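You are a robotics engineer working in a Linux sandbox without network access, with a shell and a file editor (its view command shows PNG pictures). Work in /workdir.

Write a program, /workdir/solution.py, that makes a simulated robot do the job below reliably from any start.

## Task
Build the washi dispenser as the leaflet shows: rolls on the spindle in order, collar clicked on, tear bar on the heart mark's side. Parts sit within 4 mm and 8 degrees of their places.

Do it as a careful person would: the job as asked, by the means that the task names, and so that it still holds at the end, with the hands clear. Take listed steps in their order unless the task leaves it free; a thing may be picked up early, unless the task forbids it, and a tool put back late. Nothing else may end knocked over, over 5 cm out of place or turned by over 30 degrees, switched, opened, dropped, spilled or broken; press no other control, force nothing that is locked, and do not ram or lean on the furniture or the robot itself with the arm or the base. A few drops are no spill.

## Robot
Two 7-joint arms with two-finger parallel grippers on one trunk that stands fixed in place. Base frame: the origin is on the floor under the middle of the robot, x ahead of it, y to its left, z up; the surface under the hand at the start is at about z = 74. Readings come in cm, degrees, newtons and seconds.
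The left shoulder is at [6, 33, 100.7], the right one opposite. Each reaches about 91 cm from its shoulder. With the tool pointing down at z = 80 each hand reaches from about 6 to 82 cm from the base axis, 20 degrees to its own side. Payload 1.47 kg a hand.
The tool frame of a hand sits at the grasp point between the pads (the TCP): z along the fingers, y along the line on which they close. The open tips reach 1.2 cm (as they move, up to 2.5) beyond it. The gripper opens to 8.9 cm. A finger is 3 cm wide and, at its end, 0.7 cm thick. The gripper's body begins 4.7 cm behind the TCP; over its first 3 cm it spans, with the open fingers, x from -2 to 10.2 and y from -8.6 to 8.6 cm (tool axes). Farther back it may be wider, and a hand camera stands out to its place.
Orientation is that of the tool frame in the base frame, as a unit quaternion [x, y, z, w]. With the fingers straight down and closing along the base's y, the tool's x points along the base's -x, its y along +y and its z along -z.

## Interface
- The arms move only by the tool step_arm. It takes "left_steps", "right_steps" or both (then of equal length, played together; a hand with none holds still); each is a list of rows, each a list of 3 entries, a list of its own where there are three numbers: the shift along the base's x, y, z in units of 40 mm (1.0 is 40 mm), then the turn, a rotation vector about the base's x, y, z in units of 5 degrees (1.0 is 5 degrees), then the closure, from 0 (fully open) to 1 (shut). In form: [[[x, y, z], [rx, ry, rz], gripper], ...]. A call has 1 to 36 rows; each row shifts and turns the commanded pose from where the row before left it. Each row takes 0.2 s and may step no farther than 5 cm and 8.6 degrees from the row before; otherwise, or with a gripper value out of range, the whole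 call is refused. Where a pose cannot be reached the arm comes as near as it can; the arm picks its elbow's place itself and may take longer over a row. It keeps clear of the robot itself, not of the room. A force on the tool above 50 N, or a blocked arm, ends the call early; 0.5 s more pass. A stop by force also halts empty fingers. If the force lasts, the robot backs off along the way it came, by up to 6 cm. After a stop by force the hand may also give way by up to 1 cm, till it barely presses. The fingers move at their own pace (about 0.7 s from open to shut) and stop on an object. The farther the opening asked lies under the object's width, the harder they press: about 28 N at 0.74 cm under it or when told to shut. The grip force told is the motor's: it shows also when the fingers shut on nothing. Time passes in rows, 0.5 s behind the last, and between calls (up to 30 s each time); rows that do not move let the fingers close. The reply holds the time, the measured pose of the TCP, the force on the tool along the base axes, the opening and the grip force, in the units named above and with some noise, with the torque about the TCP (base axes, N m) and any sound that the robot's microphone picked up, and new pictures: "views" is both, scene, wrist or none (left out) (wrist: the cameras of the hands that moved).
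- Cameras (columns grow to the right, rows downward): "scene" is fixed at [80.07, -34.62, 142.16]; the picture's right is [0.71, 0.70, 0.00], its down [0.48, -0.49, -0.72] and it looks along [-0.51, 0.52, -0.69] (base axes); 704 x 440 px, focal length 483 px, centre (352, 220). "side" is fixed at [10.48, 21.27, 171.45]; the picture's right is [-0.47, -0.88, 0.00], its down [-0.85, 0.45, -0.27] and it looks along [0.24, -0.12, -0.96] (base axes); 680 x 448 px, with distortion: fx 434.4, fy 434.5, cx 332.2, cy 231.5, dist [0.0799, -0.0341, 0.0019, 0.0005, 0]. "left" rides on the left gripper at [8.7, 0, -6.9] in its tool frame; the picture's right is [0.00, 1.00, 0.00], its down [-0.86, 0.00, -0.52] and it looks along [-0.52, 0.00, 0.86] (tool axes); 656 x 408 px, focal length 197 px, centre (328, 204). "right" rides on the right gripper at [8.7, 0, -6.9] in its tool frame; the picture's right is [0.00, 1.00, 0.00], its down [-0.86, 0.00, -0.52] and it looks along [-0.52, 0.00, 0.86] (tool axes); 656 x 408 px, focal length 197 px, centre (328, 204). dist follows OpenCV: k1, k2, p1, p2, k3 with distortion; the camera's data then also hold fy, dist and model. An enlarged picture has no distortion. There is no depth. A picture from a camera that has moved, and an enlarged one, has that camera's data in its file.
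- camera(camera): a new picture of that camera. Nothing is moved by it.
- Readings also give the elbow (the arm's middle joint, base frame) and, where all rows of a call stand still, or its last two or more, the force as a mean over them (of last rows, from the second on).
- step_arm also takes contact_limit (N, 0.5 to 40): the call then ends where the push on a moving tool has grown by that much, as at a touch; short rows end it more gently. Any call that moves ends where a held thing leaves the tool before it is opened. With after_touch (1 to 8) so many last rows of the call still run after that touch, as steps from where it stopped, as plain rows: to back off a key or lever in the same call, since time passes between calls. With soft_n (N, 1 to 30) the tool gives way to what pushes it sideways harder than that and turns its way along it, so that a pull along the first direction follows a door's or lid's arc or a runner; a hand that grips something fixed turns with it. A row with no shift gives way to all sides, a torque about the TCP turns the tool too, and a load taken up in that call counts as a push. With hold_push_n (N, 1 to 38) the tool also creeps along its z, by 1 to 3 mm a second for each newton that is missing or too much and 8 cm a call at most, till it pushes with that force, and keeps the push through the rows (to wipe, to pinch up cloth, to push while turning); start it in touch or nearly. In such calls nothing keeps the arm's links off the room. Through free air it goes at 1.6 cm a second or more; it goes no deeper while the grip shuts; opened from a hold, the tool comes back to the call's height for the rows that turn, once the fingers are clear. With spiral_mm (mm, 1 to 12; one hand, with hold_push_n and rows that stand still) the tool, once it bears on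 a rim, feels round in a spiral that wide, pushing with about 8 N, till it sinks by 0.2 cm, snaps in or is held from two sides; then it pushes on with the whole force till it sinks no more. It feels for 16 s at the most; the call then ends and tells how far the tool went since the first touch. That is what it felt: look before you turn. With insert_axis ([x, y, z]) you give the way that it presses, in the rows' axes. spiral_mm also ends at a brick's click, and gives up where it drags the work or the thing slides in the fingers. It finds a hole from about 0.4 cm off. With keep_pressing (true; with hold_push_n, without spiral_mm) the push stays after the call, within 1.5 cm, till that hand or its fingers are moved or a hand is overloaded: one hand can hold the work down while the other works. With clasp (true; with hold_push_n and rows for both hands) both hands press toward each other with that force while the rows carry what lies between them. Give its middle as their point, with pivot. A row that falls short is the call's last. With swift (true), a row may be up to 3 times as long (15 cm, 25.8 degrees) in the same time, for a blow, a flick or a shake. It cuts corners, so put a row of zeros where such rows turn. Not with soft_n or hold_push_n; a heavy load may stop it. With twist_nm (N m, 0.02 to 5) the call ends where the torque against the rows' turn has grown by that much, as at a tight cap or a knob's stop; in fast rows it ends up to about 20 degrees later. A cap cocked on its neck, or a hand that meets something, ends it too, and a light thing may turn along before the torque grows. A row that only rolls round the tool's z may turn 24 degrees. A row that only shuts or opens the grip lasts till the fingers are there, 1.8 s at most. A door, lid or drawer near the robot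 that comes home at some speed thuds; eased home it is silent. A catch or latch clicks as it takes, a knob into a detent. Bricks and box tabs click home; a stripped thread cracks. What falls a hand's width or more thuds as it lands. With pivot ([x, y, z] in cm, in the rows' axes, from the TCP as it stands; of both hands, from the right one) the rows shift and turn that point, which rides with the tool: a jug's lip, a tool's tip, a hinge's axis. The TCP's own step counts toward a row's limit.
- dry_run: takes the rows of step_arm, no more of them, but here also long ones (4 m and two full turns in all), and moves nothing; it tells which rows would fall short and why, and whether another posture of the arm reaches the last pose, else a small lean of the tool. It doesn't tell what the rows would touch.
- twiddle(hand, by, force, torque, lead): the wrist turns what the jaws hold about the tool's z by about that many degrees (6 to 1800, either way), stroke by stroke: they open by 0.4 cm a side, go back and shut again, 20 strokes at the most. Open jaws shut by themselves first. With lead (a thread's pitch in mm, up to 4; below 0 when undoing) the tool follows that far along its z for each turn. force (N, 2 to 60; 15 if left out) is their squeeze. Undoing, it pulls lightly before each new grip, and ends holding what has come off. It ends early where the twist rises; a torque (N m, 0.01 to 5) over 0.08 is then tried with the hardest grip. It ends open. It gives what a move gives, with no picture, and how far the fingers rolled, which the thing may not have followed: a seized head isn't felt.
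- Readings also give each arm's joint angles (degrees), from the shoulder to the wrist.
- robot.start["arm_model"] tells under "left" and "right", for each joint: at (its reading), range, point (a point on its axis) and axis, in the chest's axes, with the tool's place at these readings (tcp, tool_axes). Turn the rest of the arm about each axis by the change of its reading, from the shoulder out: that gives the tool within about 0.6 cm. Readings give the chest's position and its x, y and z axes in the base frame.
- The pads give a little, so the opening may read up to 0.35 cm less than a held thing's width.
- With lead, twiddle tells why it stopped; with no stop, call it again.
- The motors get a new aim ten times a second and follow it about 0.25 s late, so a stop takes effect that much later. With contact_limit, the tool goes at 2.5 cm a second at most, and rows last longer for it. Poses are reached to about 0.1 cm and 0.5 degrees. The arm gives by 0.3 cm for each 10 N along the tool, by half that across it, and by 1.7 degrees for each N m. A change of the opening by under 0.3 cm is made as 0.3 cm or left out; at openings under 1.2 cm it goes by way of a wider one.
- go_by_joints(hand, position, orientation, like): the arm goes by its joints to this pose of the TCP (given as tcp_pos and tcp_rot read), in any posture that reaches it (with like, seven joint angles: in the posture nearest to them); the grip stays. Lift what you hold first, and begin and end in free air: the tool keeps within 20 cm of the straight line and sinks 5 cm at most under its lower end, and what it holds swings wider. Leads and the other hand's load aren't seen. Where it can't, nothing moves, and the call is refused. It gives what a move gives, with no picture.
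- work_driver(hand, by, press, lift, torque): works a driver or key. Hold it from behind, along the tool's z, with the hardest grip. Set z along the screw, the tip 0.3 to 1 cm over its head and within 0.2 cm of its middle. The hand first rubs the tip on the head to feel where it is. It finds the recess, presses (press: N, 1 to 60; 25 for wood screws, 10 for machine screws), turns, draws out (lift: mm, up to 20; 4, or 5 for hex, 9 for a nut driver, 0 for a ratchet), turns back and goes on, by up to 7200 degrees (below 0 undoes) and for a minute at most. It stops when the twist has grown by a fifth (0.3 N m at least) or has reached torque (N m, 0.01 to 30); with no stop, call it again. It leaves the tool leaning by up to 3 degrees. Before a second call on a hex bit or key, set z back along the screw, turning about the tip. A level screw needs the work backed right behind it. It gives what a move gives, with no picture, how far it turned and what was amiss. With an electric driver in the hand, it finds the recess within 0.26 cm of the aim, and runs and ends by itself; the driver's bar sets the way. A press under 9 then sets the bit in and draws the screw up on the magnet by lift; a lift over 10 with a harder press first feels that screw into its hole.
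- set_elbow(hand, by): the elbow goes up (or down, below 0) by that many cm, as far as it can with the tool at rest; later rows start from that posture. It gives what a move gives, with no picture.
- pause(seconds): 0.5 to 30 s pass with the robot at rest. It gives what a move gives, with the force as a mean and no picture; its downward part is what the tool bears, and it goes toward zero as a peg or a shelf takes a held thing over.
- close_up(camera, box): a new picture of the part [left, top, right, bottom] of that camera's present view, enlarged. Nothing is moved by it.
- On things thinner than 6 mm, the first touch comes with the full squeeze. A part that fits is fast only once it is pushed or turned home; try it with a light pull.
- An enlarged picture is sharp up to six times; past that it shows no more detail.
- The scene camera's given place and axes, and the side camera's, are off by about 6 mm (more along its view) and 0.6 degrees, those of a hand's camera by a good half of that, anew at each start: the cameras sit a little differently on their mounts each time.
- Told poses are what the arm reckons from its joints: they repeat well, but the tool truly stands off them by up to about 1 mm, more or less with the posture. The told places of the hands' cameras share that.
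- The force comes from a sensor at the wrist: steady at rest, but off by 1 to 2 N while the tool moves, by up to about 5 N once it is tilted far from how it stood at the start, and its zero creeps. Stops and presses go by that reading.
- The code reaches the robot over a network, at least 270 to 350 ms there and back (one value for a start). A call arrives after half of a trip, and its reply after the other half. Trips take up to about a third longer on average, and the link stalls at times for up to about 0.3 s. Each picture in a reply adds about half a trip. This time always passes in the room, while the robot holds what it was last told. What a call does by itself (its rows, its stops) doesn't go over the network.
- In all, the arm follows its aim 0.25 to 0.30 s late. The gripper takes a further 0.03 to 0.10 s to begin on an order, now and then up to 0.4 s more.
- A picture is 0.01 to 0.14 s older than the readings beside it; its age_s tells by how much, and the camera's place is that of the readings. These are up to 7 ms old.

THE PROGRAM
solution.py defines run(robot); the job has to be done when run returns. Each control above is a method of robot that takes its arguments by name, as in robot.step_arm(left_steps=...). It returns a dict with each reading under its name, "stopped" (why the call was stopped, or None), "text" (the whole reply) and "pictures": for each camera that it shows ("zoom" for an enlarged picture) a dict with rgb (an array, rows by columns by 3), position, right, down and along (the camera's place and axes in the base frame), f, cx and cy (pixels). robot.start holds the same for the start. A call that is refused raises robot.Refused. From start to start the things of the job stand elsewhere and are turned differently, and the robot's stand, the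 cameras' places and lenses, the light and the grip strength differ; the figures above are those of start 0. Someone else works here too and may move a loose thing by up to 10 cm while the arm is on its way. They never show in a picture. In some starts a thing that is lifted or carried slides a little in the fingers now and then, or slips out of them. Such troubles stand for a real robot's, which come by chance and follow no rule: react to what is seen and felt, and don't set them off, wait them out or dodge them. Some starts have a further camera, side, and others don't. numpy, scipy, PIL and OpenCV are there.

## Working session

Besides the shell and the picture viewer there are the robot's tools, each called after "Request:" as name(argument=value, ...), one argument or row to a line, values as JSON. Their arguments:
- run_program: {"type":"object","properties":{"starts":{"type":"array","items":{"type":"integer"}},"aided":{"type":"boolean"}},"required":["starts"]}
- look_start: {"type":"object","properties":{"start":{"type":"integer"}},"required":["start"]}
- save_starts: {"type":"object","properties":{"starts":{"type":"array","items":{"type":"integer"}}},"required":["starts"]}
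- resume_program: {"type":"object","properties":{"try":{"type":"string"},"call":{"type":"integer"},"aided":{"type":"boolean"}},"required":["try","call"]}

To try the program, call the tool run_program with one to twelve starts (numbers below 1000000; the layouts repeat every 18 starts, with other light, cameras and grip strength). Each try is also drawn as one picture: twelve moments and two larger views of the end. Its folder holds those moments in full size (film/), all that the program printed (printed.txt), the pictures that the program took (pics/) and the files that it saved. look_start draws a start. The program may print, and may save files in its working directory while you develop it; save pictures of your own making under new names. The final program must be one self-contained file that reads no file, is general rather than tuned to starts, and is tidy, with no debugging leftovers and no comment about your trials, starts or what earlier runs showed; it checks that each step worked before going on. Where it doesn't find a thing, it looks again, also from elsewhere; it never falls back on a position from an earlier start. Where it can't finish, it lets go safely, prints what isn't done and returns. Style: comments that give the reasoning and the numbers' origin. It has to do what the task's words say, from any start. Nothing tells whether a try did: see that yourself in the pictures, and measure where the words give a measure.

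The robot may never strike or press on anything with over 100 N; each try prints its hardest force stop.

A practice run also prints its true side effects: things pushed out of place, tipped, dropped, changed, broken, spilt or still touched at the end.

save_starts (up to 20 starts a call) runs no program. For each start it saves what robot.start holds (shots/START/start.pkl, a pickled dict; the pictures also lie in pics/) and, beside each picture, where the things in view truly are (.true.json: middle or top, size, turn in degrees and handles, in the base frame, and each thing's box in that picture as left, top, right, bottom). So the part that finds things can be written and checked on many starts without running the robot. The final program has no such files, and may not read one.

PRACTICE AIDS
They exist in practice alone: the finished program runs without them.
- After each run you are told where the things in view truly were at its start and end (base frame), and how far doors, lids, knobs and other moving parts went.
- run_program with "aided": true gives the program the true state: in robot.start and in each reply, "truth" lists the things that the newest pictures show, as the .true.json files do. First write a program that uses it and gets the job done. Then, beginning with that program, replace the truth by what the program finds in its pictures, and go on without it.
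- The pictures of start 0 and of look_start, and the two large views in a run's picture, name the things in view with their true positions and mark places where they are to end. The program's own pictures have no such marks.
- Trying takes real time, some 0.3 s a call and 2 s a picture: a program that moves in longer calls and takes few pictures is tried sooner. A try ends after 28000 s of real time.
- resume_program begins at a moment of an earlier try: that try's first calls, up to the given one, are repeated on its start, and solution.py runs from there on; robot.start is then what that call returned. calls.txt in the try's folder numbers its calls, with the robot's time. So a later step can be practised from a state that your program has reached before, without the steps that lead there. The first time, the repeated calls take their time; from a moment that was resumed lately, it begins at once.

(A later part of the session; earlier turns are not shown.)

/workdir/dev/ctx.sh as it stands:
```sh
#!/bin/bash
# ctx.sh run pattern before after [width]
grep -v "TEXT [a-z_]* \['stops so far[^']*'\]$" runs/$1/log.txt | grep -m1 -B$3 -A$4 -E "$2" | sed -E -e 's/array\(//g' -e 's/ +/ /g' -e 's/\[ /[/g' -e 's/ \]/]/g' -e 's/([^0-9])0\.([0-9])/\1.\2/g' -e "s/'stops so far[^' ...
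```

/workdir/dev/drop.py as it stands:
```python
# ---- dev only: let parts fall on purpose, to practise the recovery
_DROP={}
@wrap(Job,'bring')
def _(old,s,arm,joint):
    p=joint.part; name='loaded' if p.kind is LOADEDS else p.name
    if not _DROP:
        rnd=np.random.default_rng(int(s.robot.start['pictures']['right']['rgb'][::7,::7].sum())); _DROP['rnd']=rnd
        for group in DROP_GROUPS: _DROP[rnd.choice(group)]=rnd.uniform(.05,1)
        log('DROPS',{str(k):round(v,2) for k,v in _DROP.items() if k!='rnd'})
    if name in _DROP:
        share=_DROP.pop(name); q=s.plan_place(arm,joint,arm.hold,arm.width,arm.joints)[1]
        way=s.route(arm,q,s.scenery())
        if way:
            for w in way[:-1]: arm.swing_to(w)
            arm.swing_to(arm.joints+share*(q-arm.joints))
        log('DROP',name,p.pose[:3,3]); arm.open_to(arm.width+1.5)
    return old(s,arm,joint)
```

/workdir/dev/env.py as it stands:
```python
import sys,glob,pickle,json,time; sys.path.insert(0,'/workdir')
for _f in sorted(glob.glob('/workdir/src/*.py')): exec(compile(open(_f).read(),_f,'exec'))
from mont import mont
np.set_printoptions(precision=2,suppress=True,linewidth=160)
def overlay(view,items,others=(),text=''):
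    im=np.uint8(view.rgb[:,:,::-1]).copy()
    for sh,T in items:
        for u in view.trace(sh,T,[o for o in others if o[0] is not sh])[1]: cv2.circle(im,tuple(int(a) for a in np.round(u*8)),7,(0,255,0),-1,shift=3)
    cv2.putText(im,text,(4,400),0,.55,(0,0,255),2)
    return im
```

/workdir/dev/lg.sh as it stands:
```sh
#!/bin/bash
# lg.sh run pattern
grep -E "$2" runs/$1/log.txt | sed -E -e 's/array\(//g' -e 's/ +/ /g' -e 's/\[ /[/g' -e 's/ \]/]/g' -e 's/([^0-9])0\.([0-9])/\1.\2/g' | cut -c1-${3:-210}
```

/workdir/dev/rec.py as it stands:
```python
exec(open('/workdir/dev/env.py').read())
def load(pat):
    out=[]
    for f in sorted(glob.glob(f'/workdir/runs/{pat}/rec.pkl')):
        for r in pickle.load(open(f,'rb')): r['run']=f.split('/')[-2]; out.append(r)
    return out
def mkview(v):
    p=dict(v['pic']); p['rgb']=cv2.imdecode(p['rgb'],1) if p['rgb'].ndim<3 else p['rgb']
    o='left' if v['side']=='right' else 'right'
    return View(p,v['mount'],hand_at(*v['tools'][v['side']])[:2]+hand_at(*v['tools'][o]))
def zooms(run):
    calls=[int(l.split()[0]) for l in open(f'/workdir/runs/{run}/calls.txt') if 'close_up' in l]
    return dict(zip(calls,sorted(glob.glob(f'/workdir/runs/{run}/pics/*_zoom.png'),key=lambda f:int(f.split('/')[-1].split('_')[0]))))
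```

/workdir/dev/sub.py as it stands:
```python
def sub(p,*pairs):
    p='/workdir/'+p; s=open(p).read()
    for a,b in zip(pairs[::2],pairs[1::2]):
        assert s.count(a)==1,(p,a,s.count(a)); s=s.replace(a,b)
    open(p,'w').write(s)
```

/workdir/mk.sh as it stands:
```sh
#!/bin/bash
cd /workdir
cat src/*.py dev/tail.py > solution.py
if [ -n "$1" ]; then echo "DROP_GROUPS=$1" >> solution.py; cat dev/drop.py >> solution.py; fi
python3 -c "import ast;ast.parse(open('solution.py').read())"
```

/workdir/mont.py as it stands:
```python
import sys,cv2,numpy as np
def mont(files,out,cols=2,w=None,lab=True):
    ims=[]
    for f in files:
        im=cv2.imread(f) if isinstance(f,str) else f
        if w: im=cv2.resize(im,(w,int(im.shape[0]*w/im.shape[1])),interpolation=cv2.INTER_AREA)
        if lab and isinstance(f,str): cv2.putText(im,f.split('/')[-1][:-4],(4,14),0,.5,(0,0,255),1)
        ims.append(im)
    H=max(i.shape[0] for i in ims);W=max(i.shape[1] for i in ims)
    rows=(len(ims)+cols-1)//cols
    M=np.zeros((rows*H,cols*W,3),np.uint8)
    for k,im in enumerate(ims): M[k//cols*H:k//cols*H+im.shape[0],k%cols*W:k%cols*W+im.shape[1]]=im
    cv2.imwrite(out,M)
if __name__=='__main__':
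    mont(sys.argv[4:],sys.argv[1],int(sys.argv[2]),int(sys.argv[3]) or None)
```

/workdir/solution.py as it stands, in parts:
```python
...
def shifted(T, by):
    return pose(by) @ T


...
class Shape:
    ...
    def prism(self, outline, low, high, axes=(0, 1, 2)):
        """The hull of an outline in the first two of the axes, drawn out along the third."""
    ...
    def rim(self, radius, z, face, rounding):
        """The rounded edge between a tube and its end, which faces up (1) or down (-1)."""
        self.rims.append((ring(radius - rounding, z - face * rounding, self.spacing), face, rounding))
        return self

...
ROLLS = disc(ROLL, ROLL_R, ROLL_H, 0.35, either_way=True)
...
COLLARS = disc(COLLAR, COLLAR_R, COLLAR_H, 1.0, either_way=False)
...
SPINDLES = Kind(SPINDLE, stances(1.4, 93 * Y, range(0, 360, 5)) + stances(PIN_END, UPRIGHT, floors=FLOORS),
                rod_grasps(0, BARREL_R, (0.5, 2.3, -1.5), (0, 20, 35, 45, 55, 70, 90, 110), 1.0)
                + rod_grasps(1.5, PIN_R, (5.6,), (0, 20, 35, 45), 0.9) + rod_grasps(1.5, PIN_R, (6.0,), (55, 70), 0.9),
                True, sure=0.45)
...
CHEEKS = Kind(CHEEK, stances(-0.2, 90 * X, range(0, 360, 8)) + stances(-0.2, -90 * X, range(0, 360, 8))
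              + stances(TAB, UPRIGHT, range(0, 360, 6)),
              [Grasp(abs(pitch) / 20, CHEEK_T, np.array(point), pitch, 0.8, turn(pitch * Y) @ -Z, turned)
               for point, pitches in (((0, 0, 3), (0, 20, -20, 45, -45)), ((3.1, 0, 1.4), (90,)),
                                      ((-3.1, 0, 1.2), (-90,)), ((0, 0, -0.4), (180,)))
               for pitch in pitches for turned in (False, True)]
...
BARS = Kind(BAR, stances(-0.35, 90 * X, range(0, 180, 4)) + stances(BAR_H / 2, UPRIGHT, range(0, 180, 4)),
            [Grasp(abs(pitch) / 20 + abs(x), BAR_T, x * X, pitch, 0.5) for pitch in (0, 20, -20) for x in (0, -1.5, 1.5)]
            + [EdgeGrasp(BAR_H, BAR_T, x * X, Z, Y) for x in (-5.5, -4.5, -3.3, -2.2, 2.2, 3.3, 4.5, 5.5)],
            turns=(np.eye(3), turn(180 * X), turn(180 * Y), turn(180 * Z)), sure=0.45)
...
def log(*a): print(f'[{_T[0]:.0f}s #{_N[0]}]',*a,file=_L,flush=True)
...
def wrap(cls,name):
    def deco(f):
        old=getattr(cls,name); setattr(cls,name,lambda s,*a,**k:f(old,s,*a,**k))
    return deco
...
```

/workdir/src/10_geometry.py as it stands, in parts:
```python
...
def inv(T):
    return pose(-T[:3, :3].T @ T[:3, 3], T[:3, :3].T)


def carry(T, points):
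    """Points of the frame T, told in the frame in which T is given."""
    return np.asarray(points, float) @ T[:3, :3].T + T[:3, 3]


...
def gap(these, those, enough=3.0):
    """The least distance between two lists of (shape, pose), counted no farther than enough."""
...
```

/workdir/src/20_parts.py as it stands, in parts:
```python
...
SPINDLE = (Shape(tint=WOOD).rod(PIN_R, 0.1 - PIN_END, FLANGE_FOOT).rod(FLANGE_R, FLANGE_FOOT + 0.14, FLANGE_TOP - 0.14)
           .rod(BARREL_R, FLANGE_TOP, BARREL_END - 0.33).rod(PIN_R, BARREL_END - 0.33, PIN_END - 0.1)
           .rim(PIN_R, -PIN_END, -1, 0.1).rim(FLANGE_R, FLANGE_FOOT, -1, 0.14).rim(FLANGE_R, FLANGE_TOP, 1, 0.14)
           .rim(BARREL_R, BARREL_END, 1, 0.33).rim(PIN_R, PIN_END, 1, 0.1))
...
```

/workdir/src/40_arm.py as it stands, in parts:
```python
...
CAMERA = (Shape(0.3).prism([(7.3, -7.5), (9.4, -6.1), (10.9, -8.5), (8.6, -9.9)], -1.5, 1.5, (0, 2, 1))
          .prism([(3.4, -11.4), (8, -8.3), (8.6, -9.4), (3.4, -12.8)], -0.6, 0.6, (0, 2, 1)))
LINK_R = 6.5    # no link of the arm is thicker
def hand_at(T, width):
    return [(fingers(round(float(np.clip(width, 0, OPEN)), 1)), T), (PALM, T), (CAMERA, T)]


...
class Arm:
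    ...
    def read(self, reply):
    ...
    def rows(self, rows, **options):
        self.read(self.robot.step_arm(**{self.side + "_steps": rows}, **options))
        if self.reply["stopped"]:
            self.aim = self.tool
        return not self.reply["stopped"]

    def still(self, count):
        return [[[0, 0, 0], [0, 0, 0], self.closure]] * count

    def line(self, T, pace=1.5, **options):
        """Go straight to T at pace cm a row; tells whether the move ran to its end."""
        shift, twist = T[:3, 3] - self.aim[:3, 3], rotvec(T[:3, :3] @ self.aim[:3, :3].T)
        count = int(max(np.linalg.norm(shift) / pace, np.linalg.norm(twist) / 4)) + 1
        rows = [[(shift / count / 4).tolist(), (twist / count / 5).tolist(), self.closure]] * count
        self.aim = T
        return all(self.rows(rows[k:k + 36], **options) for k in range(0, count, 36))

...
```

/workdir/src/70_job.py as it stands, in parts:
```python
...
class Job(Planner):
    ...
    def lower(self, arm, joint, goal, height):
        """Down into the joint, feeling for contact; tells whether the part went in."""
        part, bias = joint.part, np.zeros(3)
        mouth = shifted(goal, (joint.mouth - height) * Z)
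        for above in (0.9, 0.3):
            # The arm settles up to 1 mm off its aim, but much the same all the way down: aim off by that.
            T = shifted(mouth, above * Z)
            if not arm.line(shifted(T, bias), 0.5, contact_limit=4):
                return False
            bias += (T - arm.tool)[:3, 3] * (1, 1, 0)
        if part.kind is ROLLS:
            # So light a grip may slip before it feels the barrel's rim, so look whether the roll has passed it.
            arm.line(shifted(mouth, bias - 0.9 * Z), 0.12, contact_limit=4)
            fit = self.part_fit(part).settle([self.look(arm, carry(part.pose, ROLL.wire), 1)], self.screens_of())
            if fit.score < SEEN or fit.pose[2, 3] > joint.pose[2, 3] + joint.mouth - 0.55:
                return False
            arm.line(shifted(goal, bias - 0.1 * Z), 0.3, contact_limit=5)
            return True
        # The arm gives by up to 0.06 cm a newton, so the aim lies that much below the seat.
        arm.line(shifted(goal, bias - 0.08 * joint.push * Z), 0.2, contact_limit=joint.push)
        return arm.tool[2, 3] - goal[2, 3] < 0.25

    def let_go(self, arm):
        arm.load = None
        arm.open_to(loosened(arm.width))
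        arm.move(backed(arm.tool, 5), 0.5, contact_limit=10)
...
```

```bash
cd /workdir; dev/ctx.sh 022_start332 'TROUBLE the left hand was stopped' 8 3 200; echo; dev/lg.sh 022_start332 'TROUBLE|PLAN|LOWER|sight second|STEP' 200 | tail -42; echo; dev/ctx.sh 022_start341 'TROUBLE' 8 22 200
```

```text
[360s #187] swing right [32.05 -33.04 109.7] [0. -42. 0. 131. 0. 91. 0.] dq .1
[360s #187] STEP black roll
[360s #187] PLAN black roll left [32. 15. 0. 121. -0. 44. -73.] w 4.2 G [0. 0. 1.93] [0. 0. -1.] open 6.0 .9s
[363s #188] swing left [48.42 6.78 83.66] [29. 16. 3. 120. -1. 44. -72.] dq 3.0
[363s #189] examine black roll .93 135 [48.42 6.73 75.79] [0. -0. 1.] d [.05 .36]
[363s #189] colour black roll
[366s #190] line left [48.44 6.74 81.67] err [.05 .03 -.01] [-.23 -.06 .14] F [.5, .6, .8] w 5.96 
[368s #191] line left [48.43 6.76 77.67] err [.1 -.04 1.67] [-.23 -.06 .14] F [.3, .8, 1.1] w 5.96 stopped in row 7 (
[368s #191] TROUBLE the left hand was stopped 1.7 cm short
[372s #194] open left 6.76 -> 6.76 .0 F [.3, .6, .6]
[375s #195] line left [48.39 6.69 84.38] err [-.03 .03 .02] [.07 -.09 -0.] F [.3, .6, .7] w 6.76 
[379s #196] line left [48.36 6.72 92.4] err [-.01 -.02 0.] [.37 -.29 0.] F [.3, .6, .4] w 6.76 

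[385s #205] PLAN black roll right [43. 30. -0. 99. 0. 52. 148.] w 4.2 G [0. 0. 1.93] [0. 0. -1.] open 6.0 .7s
[401s #210] TROUBLE the right hand was stopped 1.5 cm short
[423s #225] PLAN black roll left [31. 16. 0. 120. 1. 45. -74.] w 4.2 G [0. 0. 1.93] [0. 0. -1.] open 6.0 1.3s
[436s #229] TROUBLE the left hand was stopped 1.6 cm short
[453s #243] PLAN black roll left [32. 16. 0. 120. 1. 44. -29.] w 4.2 G [0. 0. 1.93] [0. 0. -1.] open 6.0 1.0s
[459s #245] TROUBLE the black roll is no longer where it was
[471s #256] PLAN black roll right [43. 30. -0. 98. 1. 52. 148.] w 4.2 G [0. 0. 1.93] [0. 0. -1.] open 6.0 1.3s
[487s #261] TROUBLE the right hand was stopped 1.6 cm short
[508s #276] PLAN black roll right [50. 46. -1. 70. -12. 80. -37.] w 4.2 G [-.16 0. 2.19] [.34 0. -.94] open 6.0 1.4s
[550s #295] LOWER black roll True height .0 off [.03 -.13 0.]
[563s #303] STEP collar
[563s #303] PLAN collar right [33. 18. 0. 117. -0. 45. -86.] w 3.8 G [0. 0. 2.12] [0. 0. -1.] open 5.6 .7s
[598s #321] LOWER collar True height .0 off [.04 .03 .06]
[632s #339] STEP find_heart
[638s #342] STEP first cheek
[638s #342] PLAN first cheek left [13. -24. -0. 157. 0. 48. -77.] w .6 G [0. 0. 4.69] [0. 0. -1.] open 2.4 .1s
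[668s #357] LOWER first cheek True height .0 off [.03 -.01 .05]
[680s #365] STEP second cheek
[680s #365] PLAN second cheek left [16. -40. -0. 167. -0. 53. -74.] w .6 G [0. 0. 4.69] [0. 0. -1.] open 2.4 .1s
[702s #377] sight second cheek 2 .64 593 [.08 -.11 -.08 -.76 .44 .36] | host .78 993 [.14 -.02 .03 .16 .14 0.] | obs [[.35, .07, .03])] 
[709s #380] LOWER second cheek False height .0 off [-0. -.07 1.45]
[714s #385] sight second cheek 2 .63 594 [0. 0. -.02 .07 -.49 .13] | host .78 985 [-.01 .01 .02 .02 .01 -.01] | obs [[.34, .11, .05])] 
[720s #388] LOWER second cheek False height .0 off [.07 -.12 1.42]
[724s #393] sight second cheek 2 .63 595 [.01 .02 0. -.25 -.01 .11] | host .78 986 [.02 -.01 .01 -.01 -.02 -.01] | obs [[.36, .1 , .06])] 
[731s #396] LOWER second cheek False height .0 off [.02 -.01 1.27]
[733s #397] TROUBLE the second cheek doesn't go in
[760s #411] sight second cheek 2 .61 600 [.06 -.04 .02 -.14 -.08 -.02] | host .79 1017 [-.03 0. -.03 -.04 .03 .31] | obs [[.48, .09, .02])] 
[766s #414] LOWER second cheek False height .0 off [-.01 -.02 1.45]
[772s #419] sight second cheek 2 .62 566 [-.05 .06 -.03 .47 -.36 -.21] | host .79 987 [-.01 0. .03 .02 -.02 -0.] | obs [[.39, .07, .07])] 
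[778s #422] LOWER second cheek False height .0 off [.1 -.11 1.43]
[783s #427] sight second cheek 2 .63 580 [-0. -.02 .02 .13 -.37 -.41] | host .78 987 [0. .03 -.02 -.02 -.01 -.02] | obs [[.38, .09, .05])] 
[790s #430] LOWER second cheek False height .0 off [.01 .02 1.33]
[791s #431] TROUBLE the second cheek doesn't go in
[821s #445] sight second cheek 2 .75 472 [.03 .05 -.04 .11 -.91 -.69] | host .79 1009 [0. -0. 0. .03 -.04 .03] | obs [[.37, .1 , .04])] 
[829s #448] LOWER second cheek True height .0 off [.03 -.01 .03]
[844s #456] STEP spindle
[844s #456] PLAN spindle left [12. 27. 2. 104. 45. 70. -130.] w 4.2 G [1.13 0. .28] [-.71 0. -.71] open 6.0 10.0s
[892s #474] LOWER spindle True height .0 off [-0. -.03 -.2]
[905s #482] STEP tear bar
[905s #482] PLAN tear bar left [10. -1. -0. 140. 1. 41. -81.] w .3 G [0. 0. 1.98] [0. 0. -1.] open 2.1 .2s
[934s #499] LOWER tear bar True height .0 off [0. -.08 -.02]
[948s #507] STEP check_dispenser

[443s #228] STEP collar
[443s #228] PLAN collar right [24. 32. 0. 95. -0. 53. -110.] w 3.8 G [0. 0. 2.12] [0. 0. -1.] open 5.6 .8s
[448s #229] swing right [60.4 -8.24 95.99] [23. 25. 2. 84. -1. 70. -110.] dq 1.5
[450s #230] swing right [60.33 -8.31 83.68] [25. 32. -1. 95. 0. 53. -111.] dq 1.1
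[450s #231] examine collar .72 229 [60.39 -8.27 75.63] [0. 0. 1.] d [.05 .19]
[452s #232] line right [60.42 -8.27 81.72] err [.05 .04 .05] [.34 .22 -.03] F [.2, .8, .3] w 5.63 
[455s #233] line right [60.41 -8.28 77.72] err [.04 .04 .04] [.19 .16 -.03] F [.1, .9, .1] w 5.63 
[458s #235] open right 2.8 -> 2.85 .1 F [.2, .8, .1]
[458s #235] TROUBLE the fingers closed to 2.9 cm on the collar
[463s #239] open right 3.65 -> 3.65 .0 F [.2, .9, .1]
[466s #240] line right [60.47 -8.26 82.78] err [.1 .06 .11] [0. 0. 0.] F [.1, .8, .2] w 3.65 
[471s #241] line right [60.57 -8.2 92.89] err [-.04 0. .04] [.06 -.15 -0.] F [.2, .7, .0] w 3.65 
[474s #243] open right 8.9 -> 8.88 .1 F [.2, .7, .0]
[478s #244] swing right [32.01 -33.01 109.66] [-0. -42. 0. 131. 0. 91. -0.] dq .1
[480s #245] swing left [48.74 7.5 108.34] [28. -5. 2. 107. 3. 68. -16.] dq 2.1
[480s #246] examine first cheek .7 288 [46.22 26.5 76.66] [-0. -0. 1.] d [.09 .03]
[480s #246] RECOG first cheek [46.23 26.45 76.75] [-0. -0. 1.] [1. -0. 0.]
[480s #247] examine second cheek .68 287 [40.19 26.51 76.62] [0. -0. 1.] d [.14 .06]
[480s #247] RECOG second cheek [40.23 26.44 76.75] [0. -0. 1.] [1. -0. -0.]
[480s #248] examine tear bar .78 276 [55.76 26.21 76.15] [-.01 -.01 1.] d [.39 .37]
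[480s #248] RECOG tear bar [55.74 26. 76.5] [-.01 -.01 1.] [-1. 0. -.01]
[480s #249] examine collar .0 231 [60.41 -8.28 75.6] [0. 0. 1.] d [0. 0.]
[480s #250] examine collar .37 222 [58.53 1.63 86.37] [.05 -.01 1.] d [.68 2.]
[480s #251] examine collar .4 224 [58.62 1.6 88.12] [-.05 .03 1.] d [.86 4.15]
[480s #252] examine collar .44 206 [58.67 1.56 88.13] [-.21 .11 .97] d [.61 14.17]
[480s #253] examine collar .43 206 [58.65 1.57 88.2] [-.22 .1 .97] d [1.35 14.75]
[480s #257] proposals collar [(.62, [55, -4, 76]), (.18, [44, 2, 79]), (.18, [55, 31, 76]), (.15, [48, 1, 79]), (.14, [42, 1, 79]), (.14, [36, 33, 75])]
[480s #258] examine collar .66 213 [55.02 -4.17 75.59] [-.07 .12 .99] d [.13 18.61]
[480s #258] RECOG collar [54.98 -4.1 75.63] [.02 .02 1.] [-.69 -.73 .02]
[498s #259] swing left [31.96 32.98 109.66] [0. -42. 0. 131. 0. 91. 0.] dq .3
[501s #260] swing right [49.64 -.92 95.68] [40. 10. 3. 109. -22. 57. -96.] dq 3.2
```

```bash
cd /workdir && dev/ctx.sh 022_start332 'sight second cheek' 6 22 200; cd runs/022_start332; ls o3[789]* o44*; python3 ../../mont.py ../../v/a.png 2 0 o376_sight.jpg o377_sight.jpg o444_sight.jpg o445_sight.jpg
```

```text
[689s #369] line left [30.22 26.48 81.44] err [.08 -.02 -.02] [0. -.05 .37] F [.3, .4, .7] w 2.44 
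[692s #371] open left -.4 -> .6 27.3 F [-1.2, .7, .3]
[694s #372] line left [30.25 26.45 83.9] err [.02 -.03 -.03] [.32 .16 -0.] F [.1, .7, .5] w .6 
[696s #373] line left [30.25 26.45 87.9] err [-.01 -.02 -.02] [.32 .16 -0.] F [.4, .6, .4] w .6 
[699s #374] swing left [34.13 12.61 85.02] [34. -13. 2. 152. 2. 41. 35.] dq 2.0
[702s #375] swing right [36.16 1.26 89.39] [37. -4. 3. 140. 53. 38. 78.] dq 3.0
[702s #377] sight second cheek 2 .64 593 [.08 -.11 -.08 -.76 .44 .36] | host .78 993 [.14 -.02 .03 .16 .14 0.] | obs [[.35, .07, .03])] 
[706s #378] line left [34.21 12.47 83.98] err [.07 .05 -.01] [-.36 .13 .4] F [.8, .9, .3] w .6 
[707s #379] line left [34.15 12.43 83.38] err [.01 .05 -.09] [-.24 .24 .4] F [.6, .9, -.5] w .6 
[709s #380] line left [34.2 12.42 80.67] err [.01 -.02 2.41] [-.01 -.21 .28] F [.7, .5, 1.1] w .6 stopped in row 6 (
[709s #380] LOWER second cheek False height .0 off [-0. -.07 1.45]
[711s #381] line left [34.21 12.47 84.93] err [-.02 .09 -0.] [-.02 .48 .28] F [.6, .8, .3] w .6 
[712s #382] swing left [34.24 12.47 84.99] [33. -12. 3. 150. 1. 42. 36.] dq 2.7
[714s #383] swing right [36.36 1.23 89.4] [37. -4. 3. 140. 53. 38. 78.] dq 2.9
[714s #385] sight second cheek 2 .63 594 [0. 0. -.02 .07 -.49 .13] | host .78 985 [-.01 .01 .02 .02 .01 -.01] | obs [[.34, .11, .05])] 
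[717s #386] line left [34.19 12.49 83.99] err [-.02 .07 -.01] [.14 .38 .17] F [.3, .6, .2] w .6 
[718s #387] line left [34.22 12.41 83.39] err [-.12 .02 .02] [.14 .38 .17] F [.5, .9, .6] w .6 
[720s #388] line left [34.31 12.47 80.68] err [-.05 -.1 2.38] [.03 .15 .17] F [.6, 1.2, .8] w .6 stopped in row 6 (
[720s #388] LOWER second cheek False height .0 off [.07 -.12 1.42]
[722s #389] line left [34.19 12.49 84.94] err [-.1 .03 0.] [.03 .15 .17] F [.9, .5, .5] w .6 
[723s #390] swing left [34.24 12.51 85.01] [33. -12. 3. 151. 1. 42. 37.] dq 3.0
[724s #391] swing right [36.35 1.24 89.41] [37. -4. 3. 140. 53. 38. 78.] dq 2.9
[724s #393] sight second cheek 2 .63 595 [.01 .02 0. -.25 -.01 .11] | host .78 986 [.02 -.01 .01 -.01 -.02 -.01] | obs [[.36, .1 , .06])] 
[728s #394] line left [34.2 12.49 83.99] err [-.03 -.08 -0.] [.14 -.05 -.04] F [1.0, .5, .3] w .6 
[729s #395] line left [34.23 12.56 83.39] err [-.08 -0. -.04] [.14 -.05 .07] F [.5, .9, .8] w .6 
[731s #396] line left [34.28 12.49 80.68] err [-.06 -.01 2.23] [.02 -.28 -.27] F [.8, 2.1, .4] w .6 stopped in row 6 (
[731s #396] LOWER second cheek False height .0 off [.02 -.01 1.27]
[733s #397] line left [34.2 12.49 84.94] err [-.02 -.02 .11] [-.21 .29 -.15] F [.0, 1.0, .4] w .6 
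[733s #397] TROUBLE the second cheek doesn't go in
o376_sight.jpg
o377_sight.jpg
o384_sight.jpg
o385_sight.jpg
o392_sight.jpg
o393_sight.jpg
o444_sight.jpg
o445_sight.jpg
```

View /workdir/v/a.png

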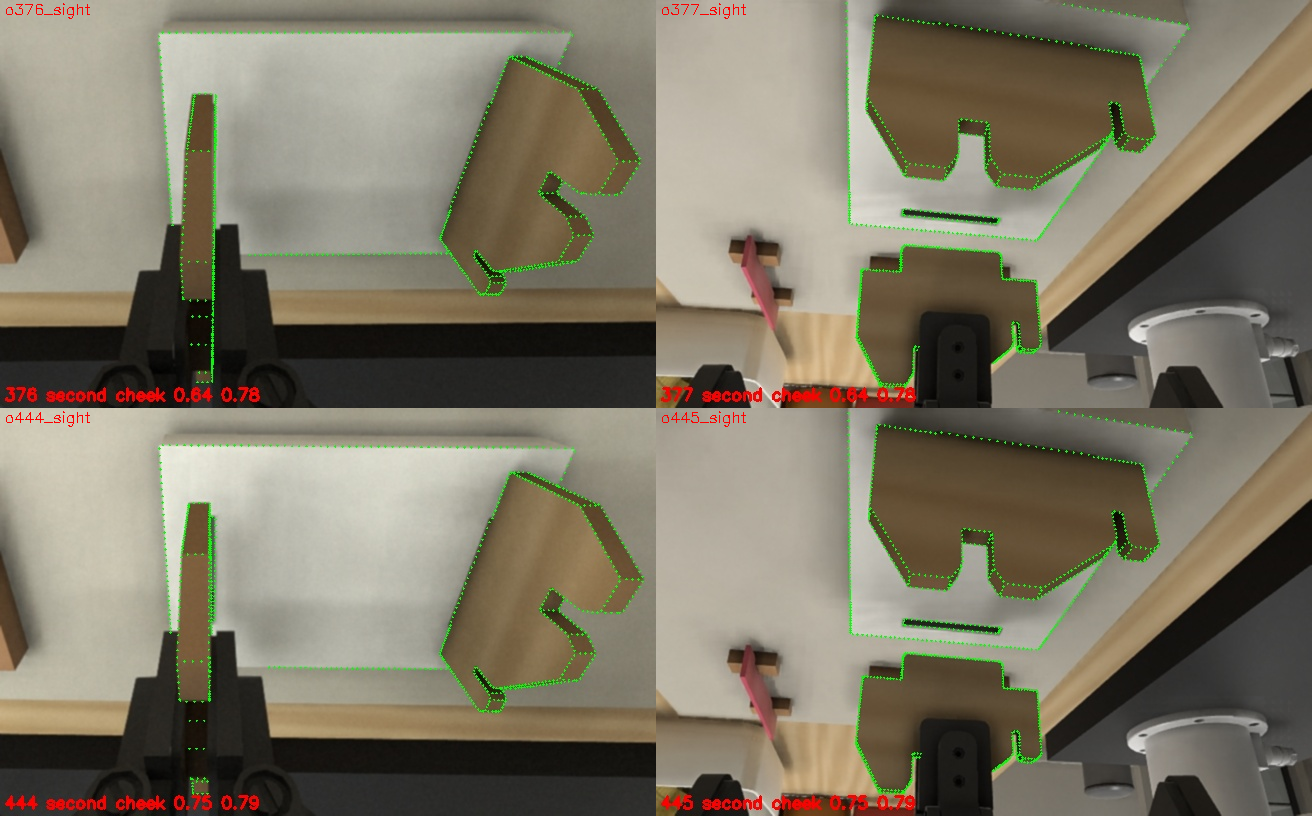

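```bash
cd /workdir && cat > dev/t36.py <<'EOF'
exec(open('/workdir/dev/rec.py').read())
R=load('022_start332')
S=[r for r in R if r['what']=='sight' and r['name']=='purple roll'][-1]['host']
print(S[:3,3],S[:3,2])
for r in R:
    if r['what']=='examine' and r['name']=='black roll' and r['view']['tools'][r['view']['side']][0][2,3]<85:
        T=r['view']['tools'][r['view']['side']][0].copy(); T0=T.copy(); T[2,3]=79.3
        print(r['n'],r['view']['side'],T0[:3,3],T[:3,0],'pin top',carry(inv(T)@S,6.5*Z),'barrel top',carry(inv(T)@S,3.95*Z),'roll top',carry(inv(T)@S,2.1*Z), [round(gap([h],[(SPINDLE,S)]),2) for h in hand_at(T,6)])
EOF
python3 dev/t36.py; ls runs/022_start332/film; grep -n "" runs/022_start332/calls.txt | sed -n '189,192p'; ls runs/022_start332/pics | head -3
```

```text
[49.23  1.56 81.93] [ 0. -0.  1.]
189 left [48.42  6.78 83.66] [-0.26 -0.97  0.  ] pin top [ 4.87 -2.15 -9.12] barrel top [ 4.86 -2.14 -6.57] roll top [ 4.85 -2.14 -4.72] [np.float64(1.44), np.float64(0.92), np.float64(1.16)]
208 right [48.49  6.92 83.66] [-0.26 -0.97  0.  ] pin top [ 5.03 -2.07 -9.13] barrel top [ 5.02 -2.08 -6.58] roll top [ 5.01 -2.08 -4.73] [np.float64(1.59), np.float64(1.08), np.float64(1.08)]
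227 left [48.41  6.82 83.76] [-0.26 -0.97  0.01] pin top [ 4.95 -2.1  -9.11] barrel top [ 4.92 -2.12 -6.56] roll top [ 4.91 -2.13 -4.71] [np.float64(1.45), np.float64(0.98), np.float64(1.11)]
245 left [48.35  6.85 83.72] [ 0.5  -0.87 -0.  ] pin top [ 5.04  1.92 -9.13] barrel top [ 5.03  1.91 -6.58] roll top [ 5.03  1.9  -4.73] [np.float64(1.61), np.float64(1.08), np.float64(0.98)]
259 right [48.45  6.91 83.66] [-0.26 -0.97  0.01] pin top [ 5.04 -2.06 -9.12] barrel top [ 5.02 -2.08 -6.57] roll top [ 5.   -2.09 -4.72] [np.float64(1.56), np.float64(1.08), np.float64(1.06)]
279 right [48.46  9.15 83.55] [-0.01  0.94 -0.35] pin top [-10.31   0.68  -5.94] barrel top [-9.42  0.7  -3.55] roll top [-8.77  0.71 -1.82] [3.0, 3.0, 3.0]
00_0s.png
01_40s.png
02_77s.png
03_121s.png
04_170s.png
05_237s.png
06_334s.png
07_459s.png
08_630s.png
09_736s.png
10_862s.png
11_973s.png
189:189 363.6 s close_up
190:190 365.8 s step_arm
191:191 368.1 s step_arm
192:192 369.2 s step_arm
000_left.json
000_left.png
000_right.json
```

```bash
cd /workdir && cat > /tmp/e6.py <<'EOF'
exec(open('/workdir/dev/sub.py').read())
sub('src/40_arm.py',
'''          .prism([(3.4, -11.4), (8, -8.3), (8.6, -9.4), (3.4, -12.8)], -0.6, 0.6, (0, 2, 1)))''',
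'''          .prism([(2, -8.6), (8.6, -8.3), (8.6, -10), (2, -13.5)], -3.2, 3.2, (0, 2, 1)))    # with room for its mount''')
sub('src/70_job.py',
'''        arm.line(shifted(goal, bias - 0.08 * joint.push * Z), 0.2, contact_limit=joint.push)
''','''        arm.line(shifted(goal, bias - 0.08 * joint.push * Z), 0.2, contact_limit=joint.push)
        if 0.25 < arm.tool[2, 3] - goal[2, 3] < joint.mouth + 0.15:
            # It stands on the rim. The joints have under 0.5 mm of play, so feel round for the opening.
            arm.rows(arm.still(3), hold_push_n=joint.push, spiral_mm=2, insert_axis=[0, 0, -1])
            arm.aim = arm.tool
''')
EOF
python3 /tmp/e6.py; ./mk.sh; cat >> solution.py <<'EOF'
@wrap(Job,'lower')
def _(old,s,arm,joint,goal,height):
    if joint.part.kind is not ROLLS and not getattr(joint,'miss',0):
        joint.miss=1; a=np.random.default_rng(_N[0]).uniform(0,6.28); d=.15*np.array([np.cos(a),np.sin(a),0])
        if joint.part.kind is CHEEKS: d=np.array([d[0]*.5,np.sign(d[1])*.13,0])
        if joint.part.kind is BARS: d=np.array([np.sign(d[0])*.2,0,0])
        if joint.part.kind in (SPINDLES,COLLARS): d*=1.4
        log('MISS',d); goal=shifted(goal,d)
    return old(s,arm,joint,goal,height)
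EOF
```

```text
(no output)
```

Request:
run_program(
  starts=[350,346,351],
)

```text
start 350: the program ran to its end; ended at 739 s after 371 calls; force stops 0; side effects: none; picture: runs/023_start350/film.png
truly, at the start (base frame, cm): dispenser cheek middle [30.2, 26.4, 78.7], turned -90.0 degrees; dispenser cheek middle [36.2, 26.4, 78.7], turned -90.0 degrees; tear bar middle [45.7, 26.0, 76.5], turned -90.0 degrees; roll spindle middle [58.8, 26.8, 75.6], turned 8.0 degrees; washi roll middle [37.0, -14.6, 75.8], turned 60.0 degrees; washi roll middle [52.4, -14.5, 75.8], turned 177.0 degrees; washi roll middle [27.0, -18.7, 75.8], turned 120.0 degrees; washi roll middle [30.7, -4.6, 75.8], turned 152.0 degrees; washi roll middle [48.4, 6.7, 75.8], turned 15.0 degrees; spindle collar middle [48.8, -4.9, 75.6], turned 110.0 degrees; dispenser kit board middle [39.2, 7.0, 75.4], turned -90.0 degrees; dispenser base middle [34.2, 7.0, 76.0], turned -90.0 degrees; dispenser leaflet middle [73.4, 6.7, 87.3], turned -80.0 degrees; folded teal t-shirt middle [58.2, -33.4, 77.0], turned -89.0 degrees; folded teal t-shirt middle [58.8, -32.8, 75.0], turned -91.0 degrees; yellow t-shirt middle [61.3, 48.3, 77.7], its own corners (two of the hem, then the upper outer ends) [[62.8, 43.5, 74.5], [56.8, 45.2, 74.6], [52.6, 48.1, 74.5], [62.6, 51.8, 74.6]], the middle of its top edge [56.8, 46.5, 79.1], 18% lying open
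truly, at the end (base frame, cm): dispenser cheek middle [34.2, 12.6, 79.0], turned 0.0 degrees; dispenser cheek middle [34.2, 1.5, 79.0], turned 0.0 degrees; tear bar middle [31.1, 7.0, 80.3], turned -90.0 degrees; roll spindle middle [35.5, 7.0, 81.0], turned 0.0 degrees; washi roll middle [35.5, 10.1, 81.0], turned 180.0 degrees; washi roll middle [35.5, 8.3, 81.0], turned 180.0 degrees; washi roll middle [35.5, 6.8, 81.0], turned 0.0 degrees; washi roll middle [35.5, 5.3, 81.0], turned 180.0 degrees; washi roll middle [35.5, 3.8, 81.0], turned 0.0 degrees; spindle collar middle [35.5, 2.4, 81.0], turned 180.0 degrees; folded teal t-shirt middle [58.2, -33.4, 77.0], turned -89.0 degrees; dispenser base middle [34.2, 7.0, 76.0], turned -90.0 degrees; dispenser kit board middle [39.2, 7.0, 75.4], turned -90.0 degrees; folded teal t-shirt middle [58.8, -32.8, 75.0], turned -91.0 degrees
The dispenser is built.

start 346: the program ran to its end; ended at 714 s after 365 calls; force stops 0; side effects: none; picture: runs/023_start346/film.png
truly, at the start (base frame, cm): dispenser cheek middle [30.2, 21.4, 78.7], turned -90.0 degrees; dispenser cheek middle [36.2, 21.4, 78.7], turned -90.0 degrees; tear bar middle [45.7, 21.0, 76.5], turned -90.0 degrees; roll spindle middle [41.2, 5.4, 76.7], turned 6.0 degrees; washi roll middle [27.9, -25.9, 75.8], turned 40.0 degrees; washi roll middle [36.0, -19.7, 75.8], turned 47.0 degrees; washi roll middle [52.3, -9.3, 75.8], turned 104.0 degrees; washi roll middle [32.7, -9.3, 75.8], turned 76.0 degrees; washi roll middle [23.7, -7.4, 75.7], turned -8.0 degrees; spindle collar middle [44.5, 5.5, 75.6], turned 20.0 degrees; dispenser kit board middle [39.2, 2.0, 75.4], turned -90.0 degrees; dispenser base middle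 [34.2, 2.0, 76.0], turned -90.0 degrees; dispenser leaflet middle [71.1, 7.2, 87.3], turned -100.0 degrees; folded teal t-shirt middle [58.2, -38.4, 77.0], turned -89.0 degrees; yellow t-shirt middle [61.3, 43.3, 77.7], its own corners (two of the hem, then the upper outer ends) [[62.8, 38.5, 74.5], [56.8, 40.2, 74.6], [52.6, 43.1, 74.5], [62.6, 46.8, 74.6]], the middle of its top edge [56.8, 41.5, 79.1], 18% lying open; folded teal t-shirt middle [58.8, -37.8, 75.0], turned -91.0 degrees
truly, at the end (base frame, cm): dispenser cheek middle [34.3, 7.6, 79.0], turned 0.0 degrees; dispenser cheek middle [34.4, -3.5, 79.0], turned 0.0 degrees; tear bar middle [31.3, 2.0, 80.3], turned -90.0 degrees; roll spindle middle [35.7, 1.9, 81.0], turned 0.0 degrees; washi roll middle [35.7, 5.1, 81.0], turned 0.0 degrees; washi roll middle [35.6, 3.3, 81.0], turned -180.0 degrees; washi roll middle [35.7, 1.8, 81.0], turned -180.0 degrees; washi roll middle [35.7, 0.3, 81.0], turned -180.0 degrees; washi roll middle [35.7, -1.2, 81.0], turned 0.0 degrees; spindle collar middle [35.7, -2.6, 81.0], turned 0.0 degrees; folded teal t-shirt middle [58.2, -38.4, 77.0], turned -89.0 degrees; folded teal t-shirt middle [58.8, -37.8, 75.0], turned -91.0 degrees; yellow t-shirt middle [61.3, 43.3, 77.7], its own corners (two of the hem, then the upper outer ends) [[62.8, 38.5, 74.5], [56.8, 40.2, 74.6], [52.6, 43.1, 74.5], [62.6, 46.8, 74.6]], the middle of its top edge [56.8, 41.5, 79.1], 18% lying open
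The dispenser is built.

start 351: the program ran to its end; ended at 741 s after 371 calls; force stops 0; side effects: none; picture: runs/023_start351/film.png
truly, at the start (base frame, cm): dispenser cheek middle [40.2, 26.4, 78.7], turned -90.0 degrees; dispenser cheek middle [46.2, 26.4, 78.7], turned -90.0 degrees; tear bar middle [55.7, 26.0, 76.5], turned -90.0 degrees; roll spindle middle [56.0, 15.4, 76.7], turned -105.0 degrees; washi roll middle [37.2, -19.2, 75.8], turned -38.0 degrees; washi roll middle [63.9, -5.2, 75.8], turned -71.0 degrees; washi roll middle [34.4, 9.0, 75.8], turned 129.0 degrees; washi roll middle [34.3, -8.9, 75.8], turned -175.0 degrees; washi roll middle [56.6, 7.3, 75.8], turned 176.0 degrees; spindle collar middle [53.2, -8.9, 75.6], turned -112.0 degrees; dispenser base middle [44.2, 7.0, 76.0], turned -90.0 degrees; yellow t-shirt middle [71.4, 48.3, 77.7], its own corners (two of the hem, then the upper outer ends) [[72.8, 43.4, 74.5], [66.8, 45.2, 74.6], [62.7, 48.1, 74.5], [72.7, 51.8, 74.6]], the middle of its top edge [66.8, 46.5, 79.1], 18% lying open; dispenser kit board middle [49.2, 7.0, 75.4], turned -90.0 degrees; t-shirt basket middle [70.2, 48.0, 77.2], turned 0.0 degrees; folded teal t-shirt middle [68.2, -33.4, 77.0], turned -89.0 degrees; folded teal t-shirt middle [68.8, -32.9, 75.0], turned -91.0 degrees
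truly, at the end (base frame, cm): dispenser cheek middle [44.3, 12.6, 79.0], turned 0.0 degrees; dispenser cheek middle [44.3, 1.4, 79.0], turned 0.0 degrees; tear bar middle [41.1, 7.1, 80.3], turned -90.0 degrees; roll spindle middle [45.5, 7.1, 81.0], turned -180.0 degrees; washi roll middle [45.5, 10.3, 81.0], turned 0.0 degrees; washi roll middle [45.5, 8.5, 81.0], turned 0.0 degrees; washi roll middle [45.5, 7.0, 81.0], turned -180.0 degrees; washi roll middle [45.5, 5.5, 81.0], turned -180.0 degrees; washi roll middle [45.5, 4.0, 81.0], turned -180.0 degrees; spindle collar middle [45.5, 2.6, 81.0], turned 0.0 degrees; dispenser base middle [44.2, 7.0, 76.0], turned -90.0 degrees
The dispenser is built.
```

```bash
cd /workdir && for r in 350 346 351; do grep -E -A9 "MISS" runs/023_start$r/log.txt | grep -E "MISS|push|LOWER|TEXT|stopped" | grep -v "stops so far[^']*'\]$" | sed -E -e 's/ +/ /g' -e "s/'stops so far[^']*',? ?//" | cut -c1-260; echo; done | head -70
```

```text
[136s #72] MISS [ 0.11 -0.18 0. ]
[142s #75] line left [47.86 0.49 83.76] err [-0.17 -0.07 1.9 ] [-0.19 -0.06 0.09] F [-0.2, -0.4, -0.5] w 2.97 stopped in row 5 (
[147s #76] TEXT step_arm ['the left tool went since the first touch: [-0.18, 0.04, -1.33]', 'stopped in row 3 (left hand): it sank and bears again, or is held from two sides; the commanded pose is now the measured one']
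[147s #76] push {'hold_push_n': 8.0, 'spiral_mm': 2, 'insert_axis': [0, 0, -1]} [47.53 0.45 84.35] [0.7, -1.0, 0.0]
[147s #76] LOWER spindle True height 0.0 off [-0.24 0.04 -0.05]
[454s #235] MISS [-0.21 0. 0. ]
[463s #238] line left [48.98 1.33 88.19] err [0.04 0.05 0.67] [-0.18 -0.27 0.04] F [0.2, -0.4, 0.8] w 3.75 stopped in row 18 
[463s #238] LOWER collar True height 0.0 off [0.05 0.02 0.03]
[527s #272] MISS [-0.07 0.13 0. ]
[535s #275] line left [34.1 1.58 80.71] err [ 0.05 -0.07 0.98] [ 0. -0.39 0.02] F [-0.1, -1.2, 1.5] w 0.6 stopped in row 13 
[535s #275] LOWER first cheek True height 0.0 off [ 0.06 -0.1 0.02]
[569s #295] MISS [0.05 0.13 0. ]
[577s #298] line left [34.2 12.66 80.8 ] err [ 0.08 -0.07 1. ] [ 0.07 0.09 -0.07] F [-0.6, -0.2, 1.4] w 0.6 stopped in row 13 
[577s #298] LOWER second cheek True height 0.0 off [ 0.02 -0.05 0.04]
[627s #321] MISS [-0.08 -0.13 0. ]
[636s #324] line left [35.56 6.26 81.65] err [0.04 0.02 0.51] [-0.08 0.1 0.11] F [-0.2, -0.5, 1.3] w 4.21 stopped in row 21 
[636s #324] LOWER spindle True height 0.0 off [ 0.01 -0.01 -0.13]
[672s #347] MISS [-0.2 0. 0. ]
[678s #350] line left [30.94 7.1 81.54] err [ 0.1 -0.19 1.96] [-0.42 -0.19 0.1 ] F [0.1, -0.2, 1.1] w 0.28 stopped in row 6 (
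[697s #351] TEXT step_arm ['the left tool went since the first touch: [-0.05, 0.12, 0.01]']
[697s #351] push {'hold_push_n': 10, 'spiral_mm': 2, 'insert_axis': [0, 0, -1]} [31.08 7.06 82.28] [3.3, -2.5, 7.6]
[697s #351] LOWER tear bar True height 0.0 off [ 0.09 0.01 -0.06]

[129s #69] MISS [-0.18 -0.1 0. ]
[137s #72] line left [47.15 -4.78 87.86] err [0.14 0.01 0.7 ] [ 0.01 -0.35 0.16] F [0.2, 0.5, 0.4] w 0.8 stopped in row 12 
[137s #72] LOWER spindle True height 0.0 off [ 0.1 -0.01 0.06]
[441s #231] MISS [-0.2 -0.06 0. ]
[450s #234] line right [49.03 -3.71 88.1 ] err [ 0.15 -0.03 0.71] [ 0.18 -0.17 -0.01] F [0.4, 0.3, 0.7] w 3.8 stopped in row 18 
[450s #234] LOWER collar True height 0.0 off [ 0.12 -0.05 0.07]
[513s #266] MISS [0.02 0.13 0. ]
[521s #269] line left [34.31 -3.33 80.83] err [ 0.03 -0.17 0.99] [0.07 0.08 0.29] F [0.0, -1.2, 0.7] w 0.61 stopped in row 14 
[521s #269] LOWER first cheek True height 0.0 off [ 0.05 -0.09 0.03]
[556s #289] MISS [ 0.04 -0.13 0. ]
[562s #292] line left [34.48 7.37 80.79] err [-0.05 -0.07 2.36] [-0.15 -0.08 -0.12] F [0.3, 0.2, 0.7] w 0.61 stopped in row 7 (
[568s #293] TEXT step_arm ['the left tool went since the first touch: [-0.06, 0.33, -1.4]', 'stopped in row 3 (left hand): it sank and bears again, or is held from two sides; the commanded pose is now the measured one']
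[568s #293] push {'hold_push_n': 12, 'spiral_mm': 2, 'insert_axis': [0, 0, -1]} [34.37 7.64 81.73] [-0.2, 0.1, 0.9]
[568s #293] LOWER second cheek True height 0.0 off [-0.01 0.26 -0.02]
[621s #317] MISS [ 0.14 -0.06 0. ]
[631s #320] line left [35.94 1.38 81.72] err [-0.14 -0. 0.48] [ 0.05 0.11 -0.14] F [-1.8, -0.1, 1.5] w 4.2 stopped in row 21 
[631s #320] LOWER spindle True height 0.0 off [-0.06 -0.01 -0.16]
[668s #343] MISS [0.2 0. 0. ]
[676s #346] line left [31.55 1.93 81.61] err [-0.18 0.07 0.76] [-0.02 0.25 -0.18] F [-2.2, -0.9, 0.9] w 0.32 stopped in row 11 
[676s #346] LOWER tear bar True height 0.0 off [-0.16 0.02 -0.04]

[141s #73] MISS [-0.21 0.01 0. ]
[148s #76] line right [57.31 0.62 79.68] err [0.09 0.11 2.03] [ 0.11 -0.15 -0.05] F [0.5, -1.2, 0.3] w 3.0 stopped in row 7 (
[152s #77] TEXT step_arm ['the right tool went since the first touch: [0.07, -0.08, -1.26]', 'stopped in row 3 (right hand): it sank and bears again, or is held from two sides; the commanded pose is now the measured one']
[152s #77] push {'hold_push_n': 8.0, 'spiral_mm': 2, 'insert_axis': [0, 0, -1]} [57.53 0.64 80.32] [0.0, -1.6, 2.1]
[152s #77] LOWER spindle True height 0.0 off [0.24 0.01 0. ]
[461s #235] MISS [-0.21 0. 0. ]
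[470s #238] LOWER collar True height 0.0 off [0.13 0.05 0.05]
[531s #270] MISS [-0.06 0.13 0. ]
[539s #273] line left [44.08 1.56 80.75] err [ 0.11 -0.04 1.02] [-0.22 0.05 0.34] F [-0.2, -1.4, 0.2] w 0.59 stopped in row 14 
[539s #273] LOWER first cheek True height 0.0 off [ 0.09 -0.08 0.06]
[574s #293] MISS [-0.03 -0.13 0. ]
[581s #296] line left [44.06 12.44 80.71] err [ 0.1 -0.06 2.39] [-0.01 -0.06 -0. ] F [-0.3, 0.0, 0.0] w 0.59 stopped in row 7 (
[587s #297] TEXT step_arm ['the left tool went since the first touch: [0.0, 0.21, -1.4]', 'stopped in row 3 (left hand): it sank and bears again, or is held from two sides; the commanded pose is now the measured one']
[587s #297] push {'hold_push_n': 12, 'spiral_mm': 2, 'insert_axis': [0, 0, -1]} [44.11 12.63 81.67] [-1.1, 0.0, 1.6]
[587s #297] LOWER second cheek True height 0.0 off [ 0.04 0.18 -0. ]
[641s #323] MISS [-0.03 0.15 0. ]
[650s #326] line left [45.6 6.61 81.89] err [0.03 0.09 0.42] [ 0.15 -0.18 -0.26] F [-0.1, -1.1, 0.2] w 4.14 stopped in row 21 
[650s #326] LOWER spindle True height 0.0 off [ 0.03 -0.01 -0.22]
[690s #349] MISS [-0.2 0. 0. ]
[698s #352] line left [41.11 7.11 81.53] err [-0.01 -0.05 0.74] [-0.08 -0.26 0.11] F [0.4, 0.3, 0.9] w 0.3 stopped in row 12 
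[698s #352] LOWER tear bar True height 0.0 off [ 0.05 -0.01 -0.06]
```

```bash
cd /workdir && ./mk.sh "[['spindle','spindle','pink roll','orange roll','black roll','collar'],['first cheek','second cheek'],['loaded','tear bar','tear bar']]"
```

```text
(no output)
```

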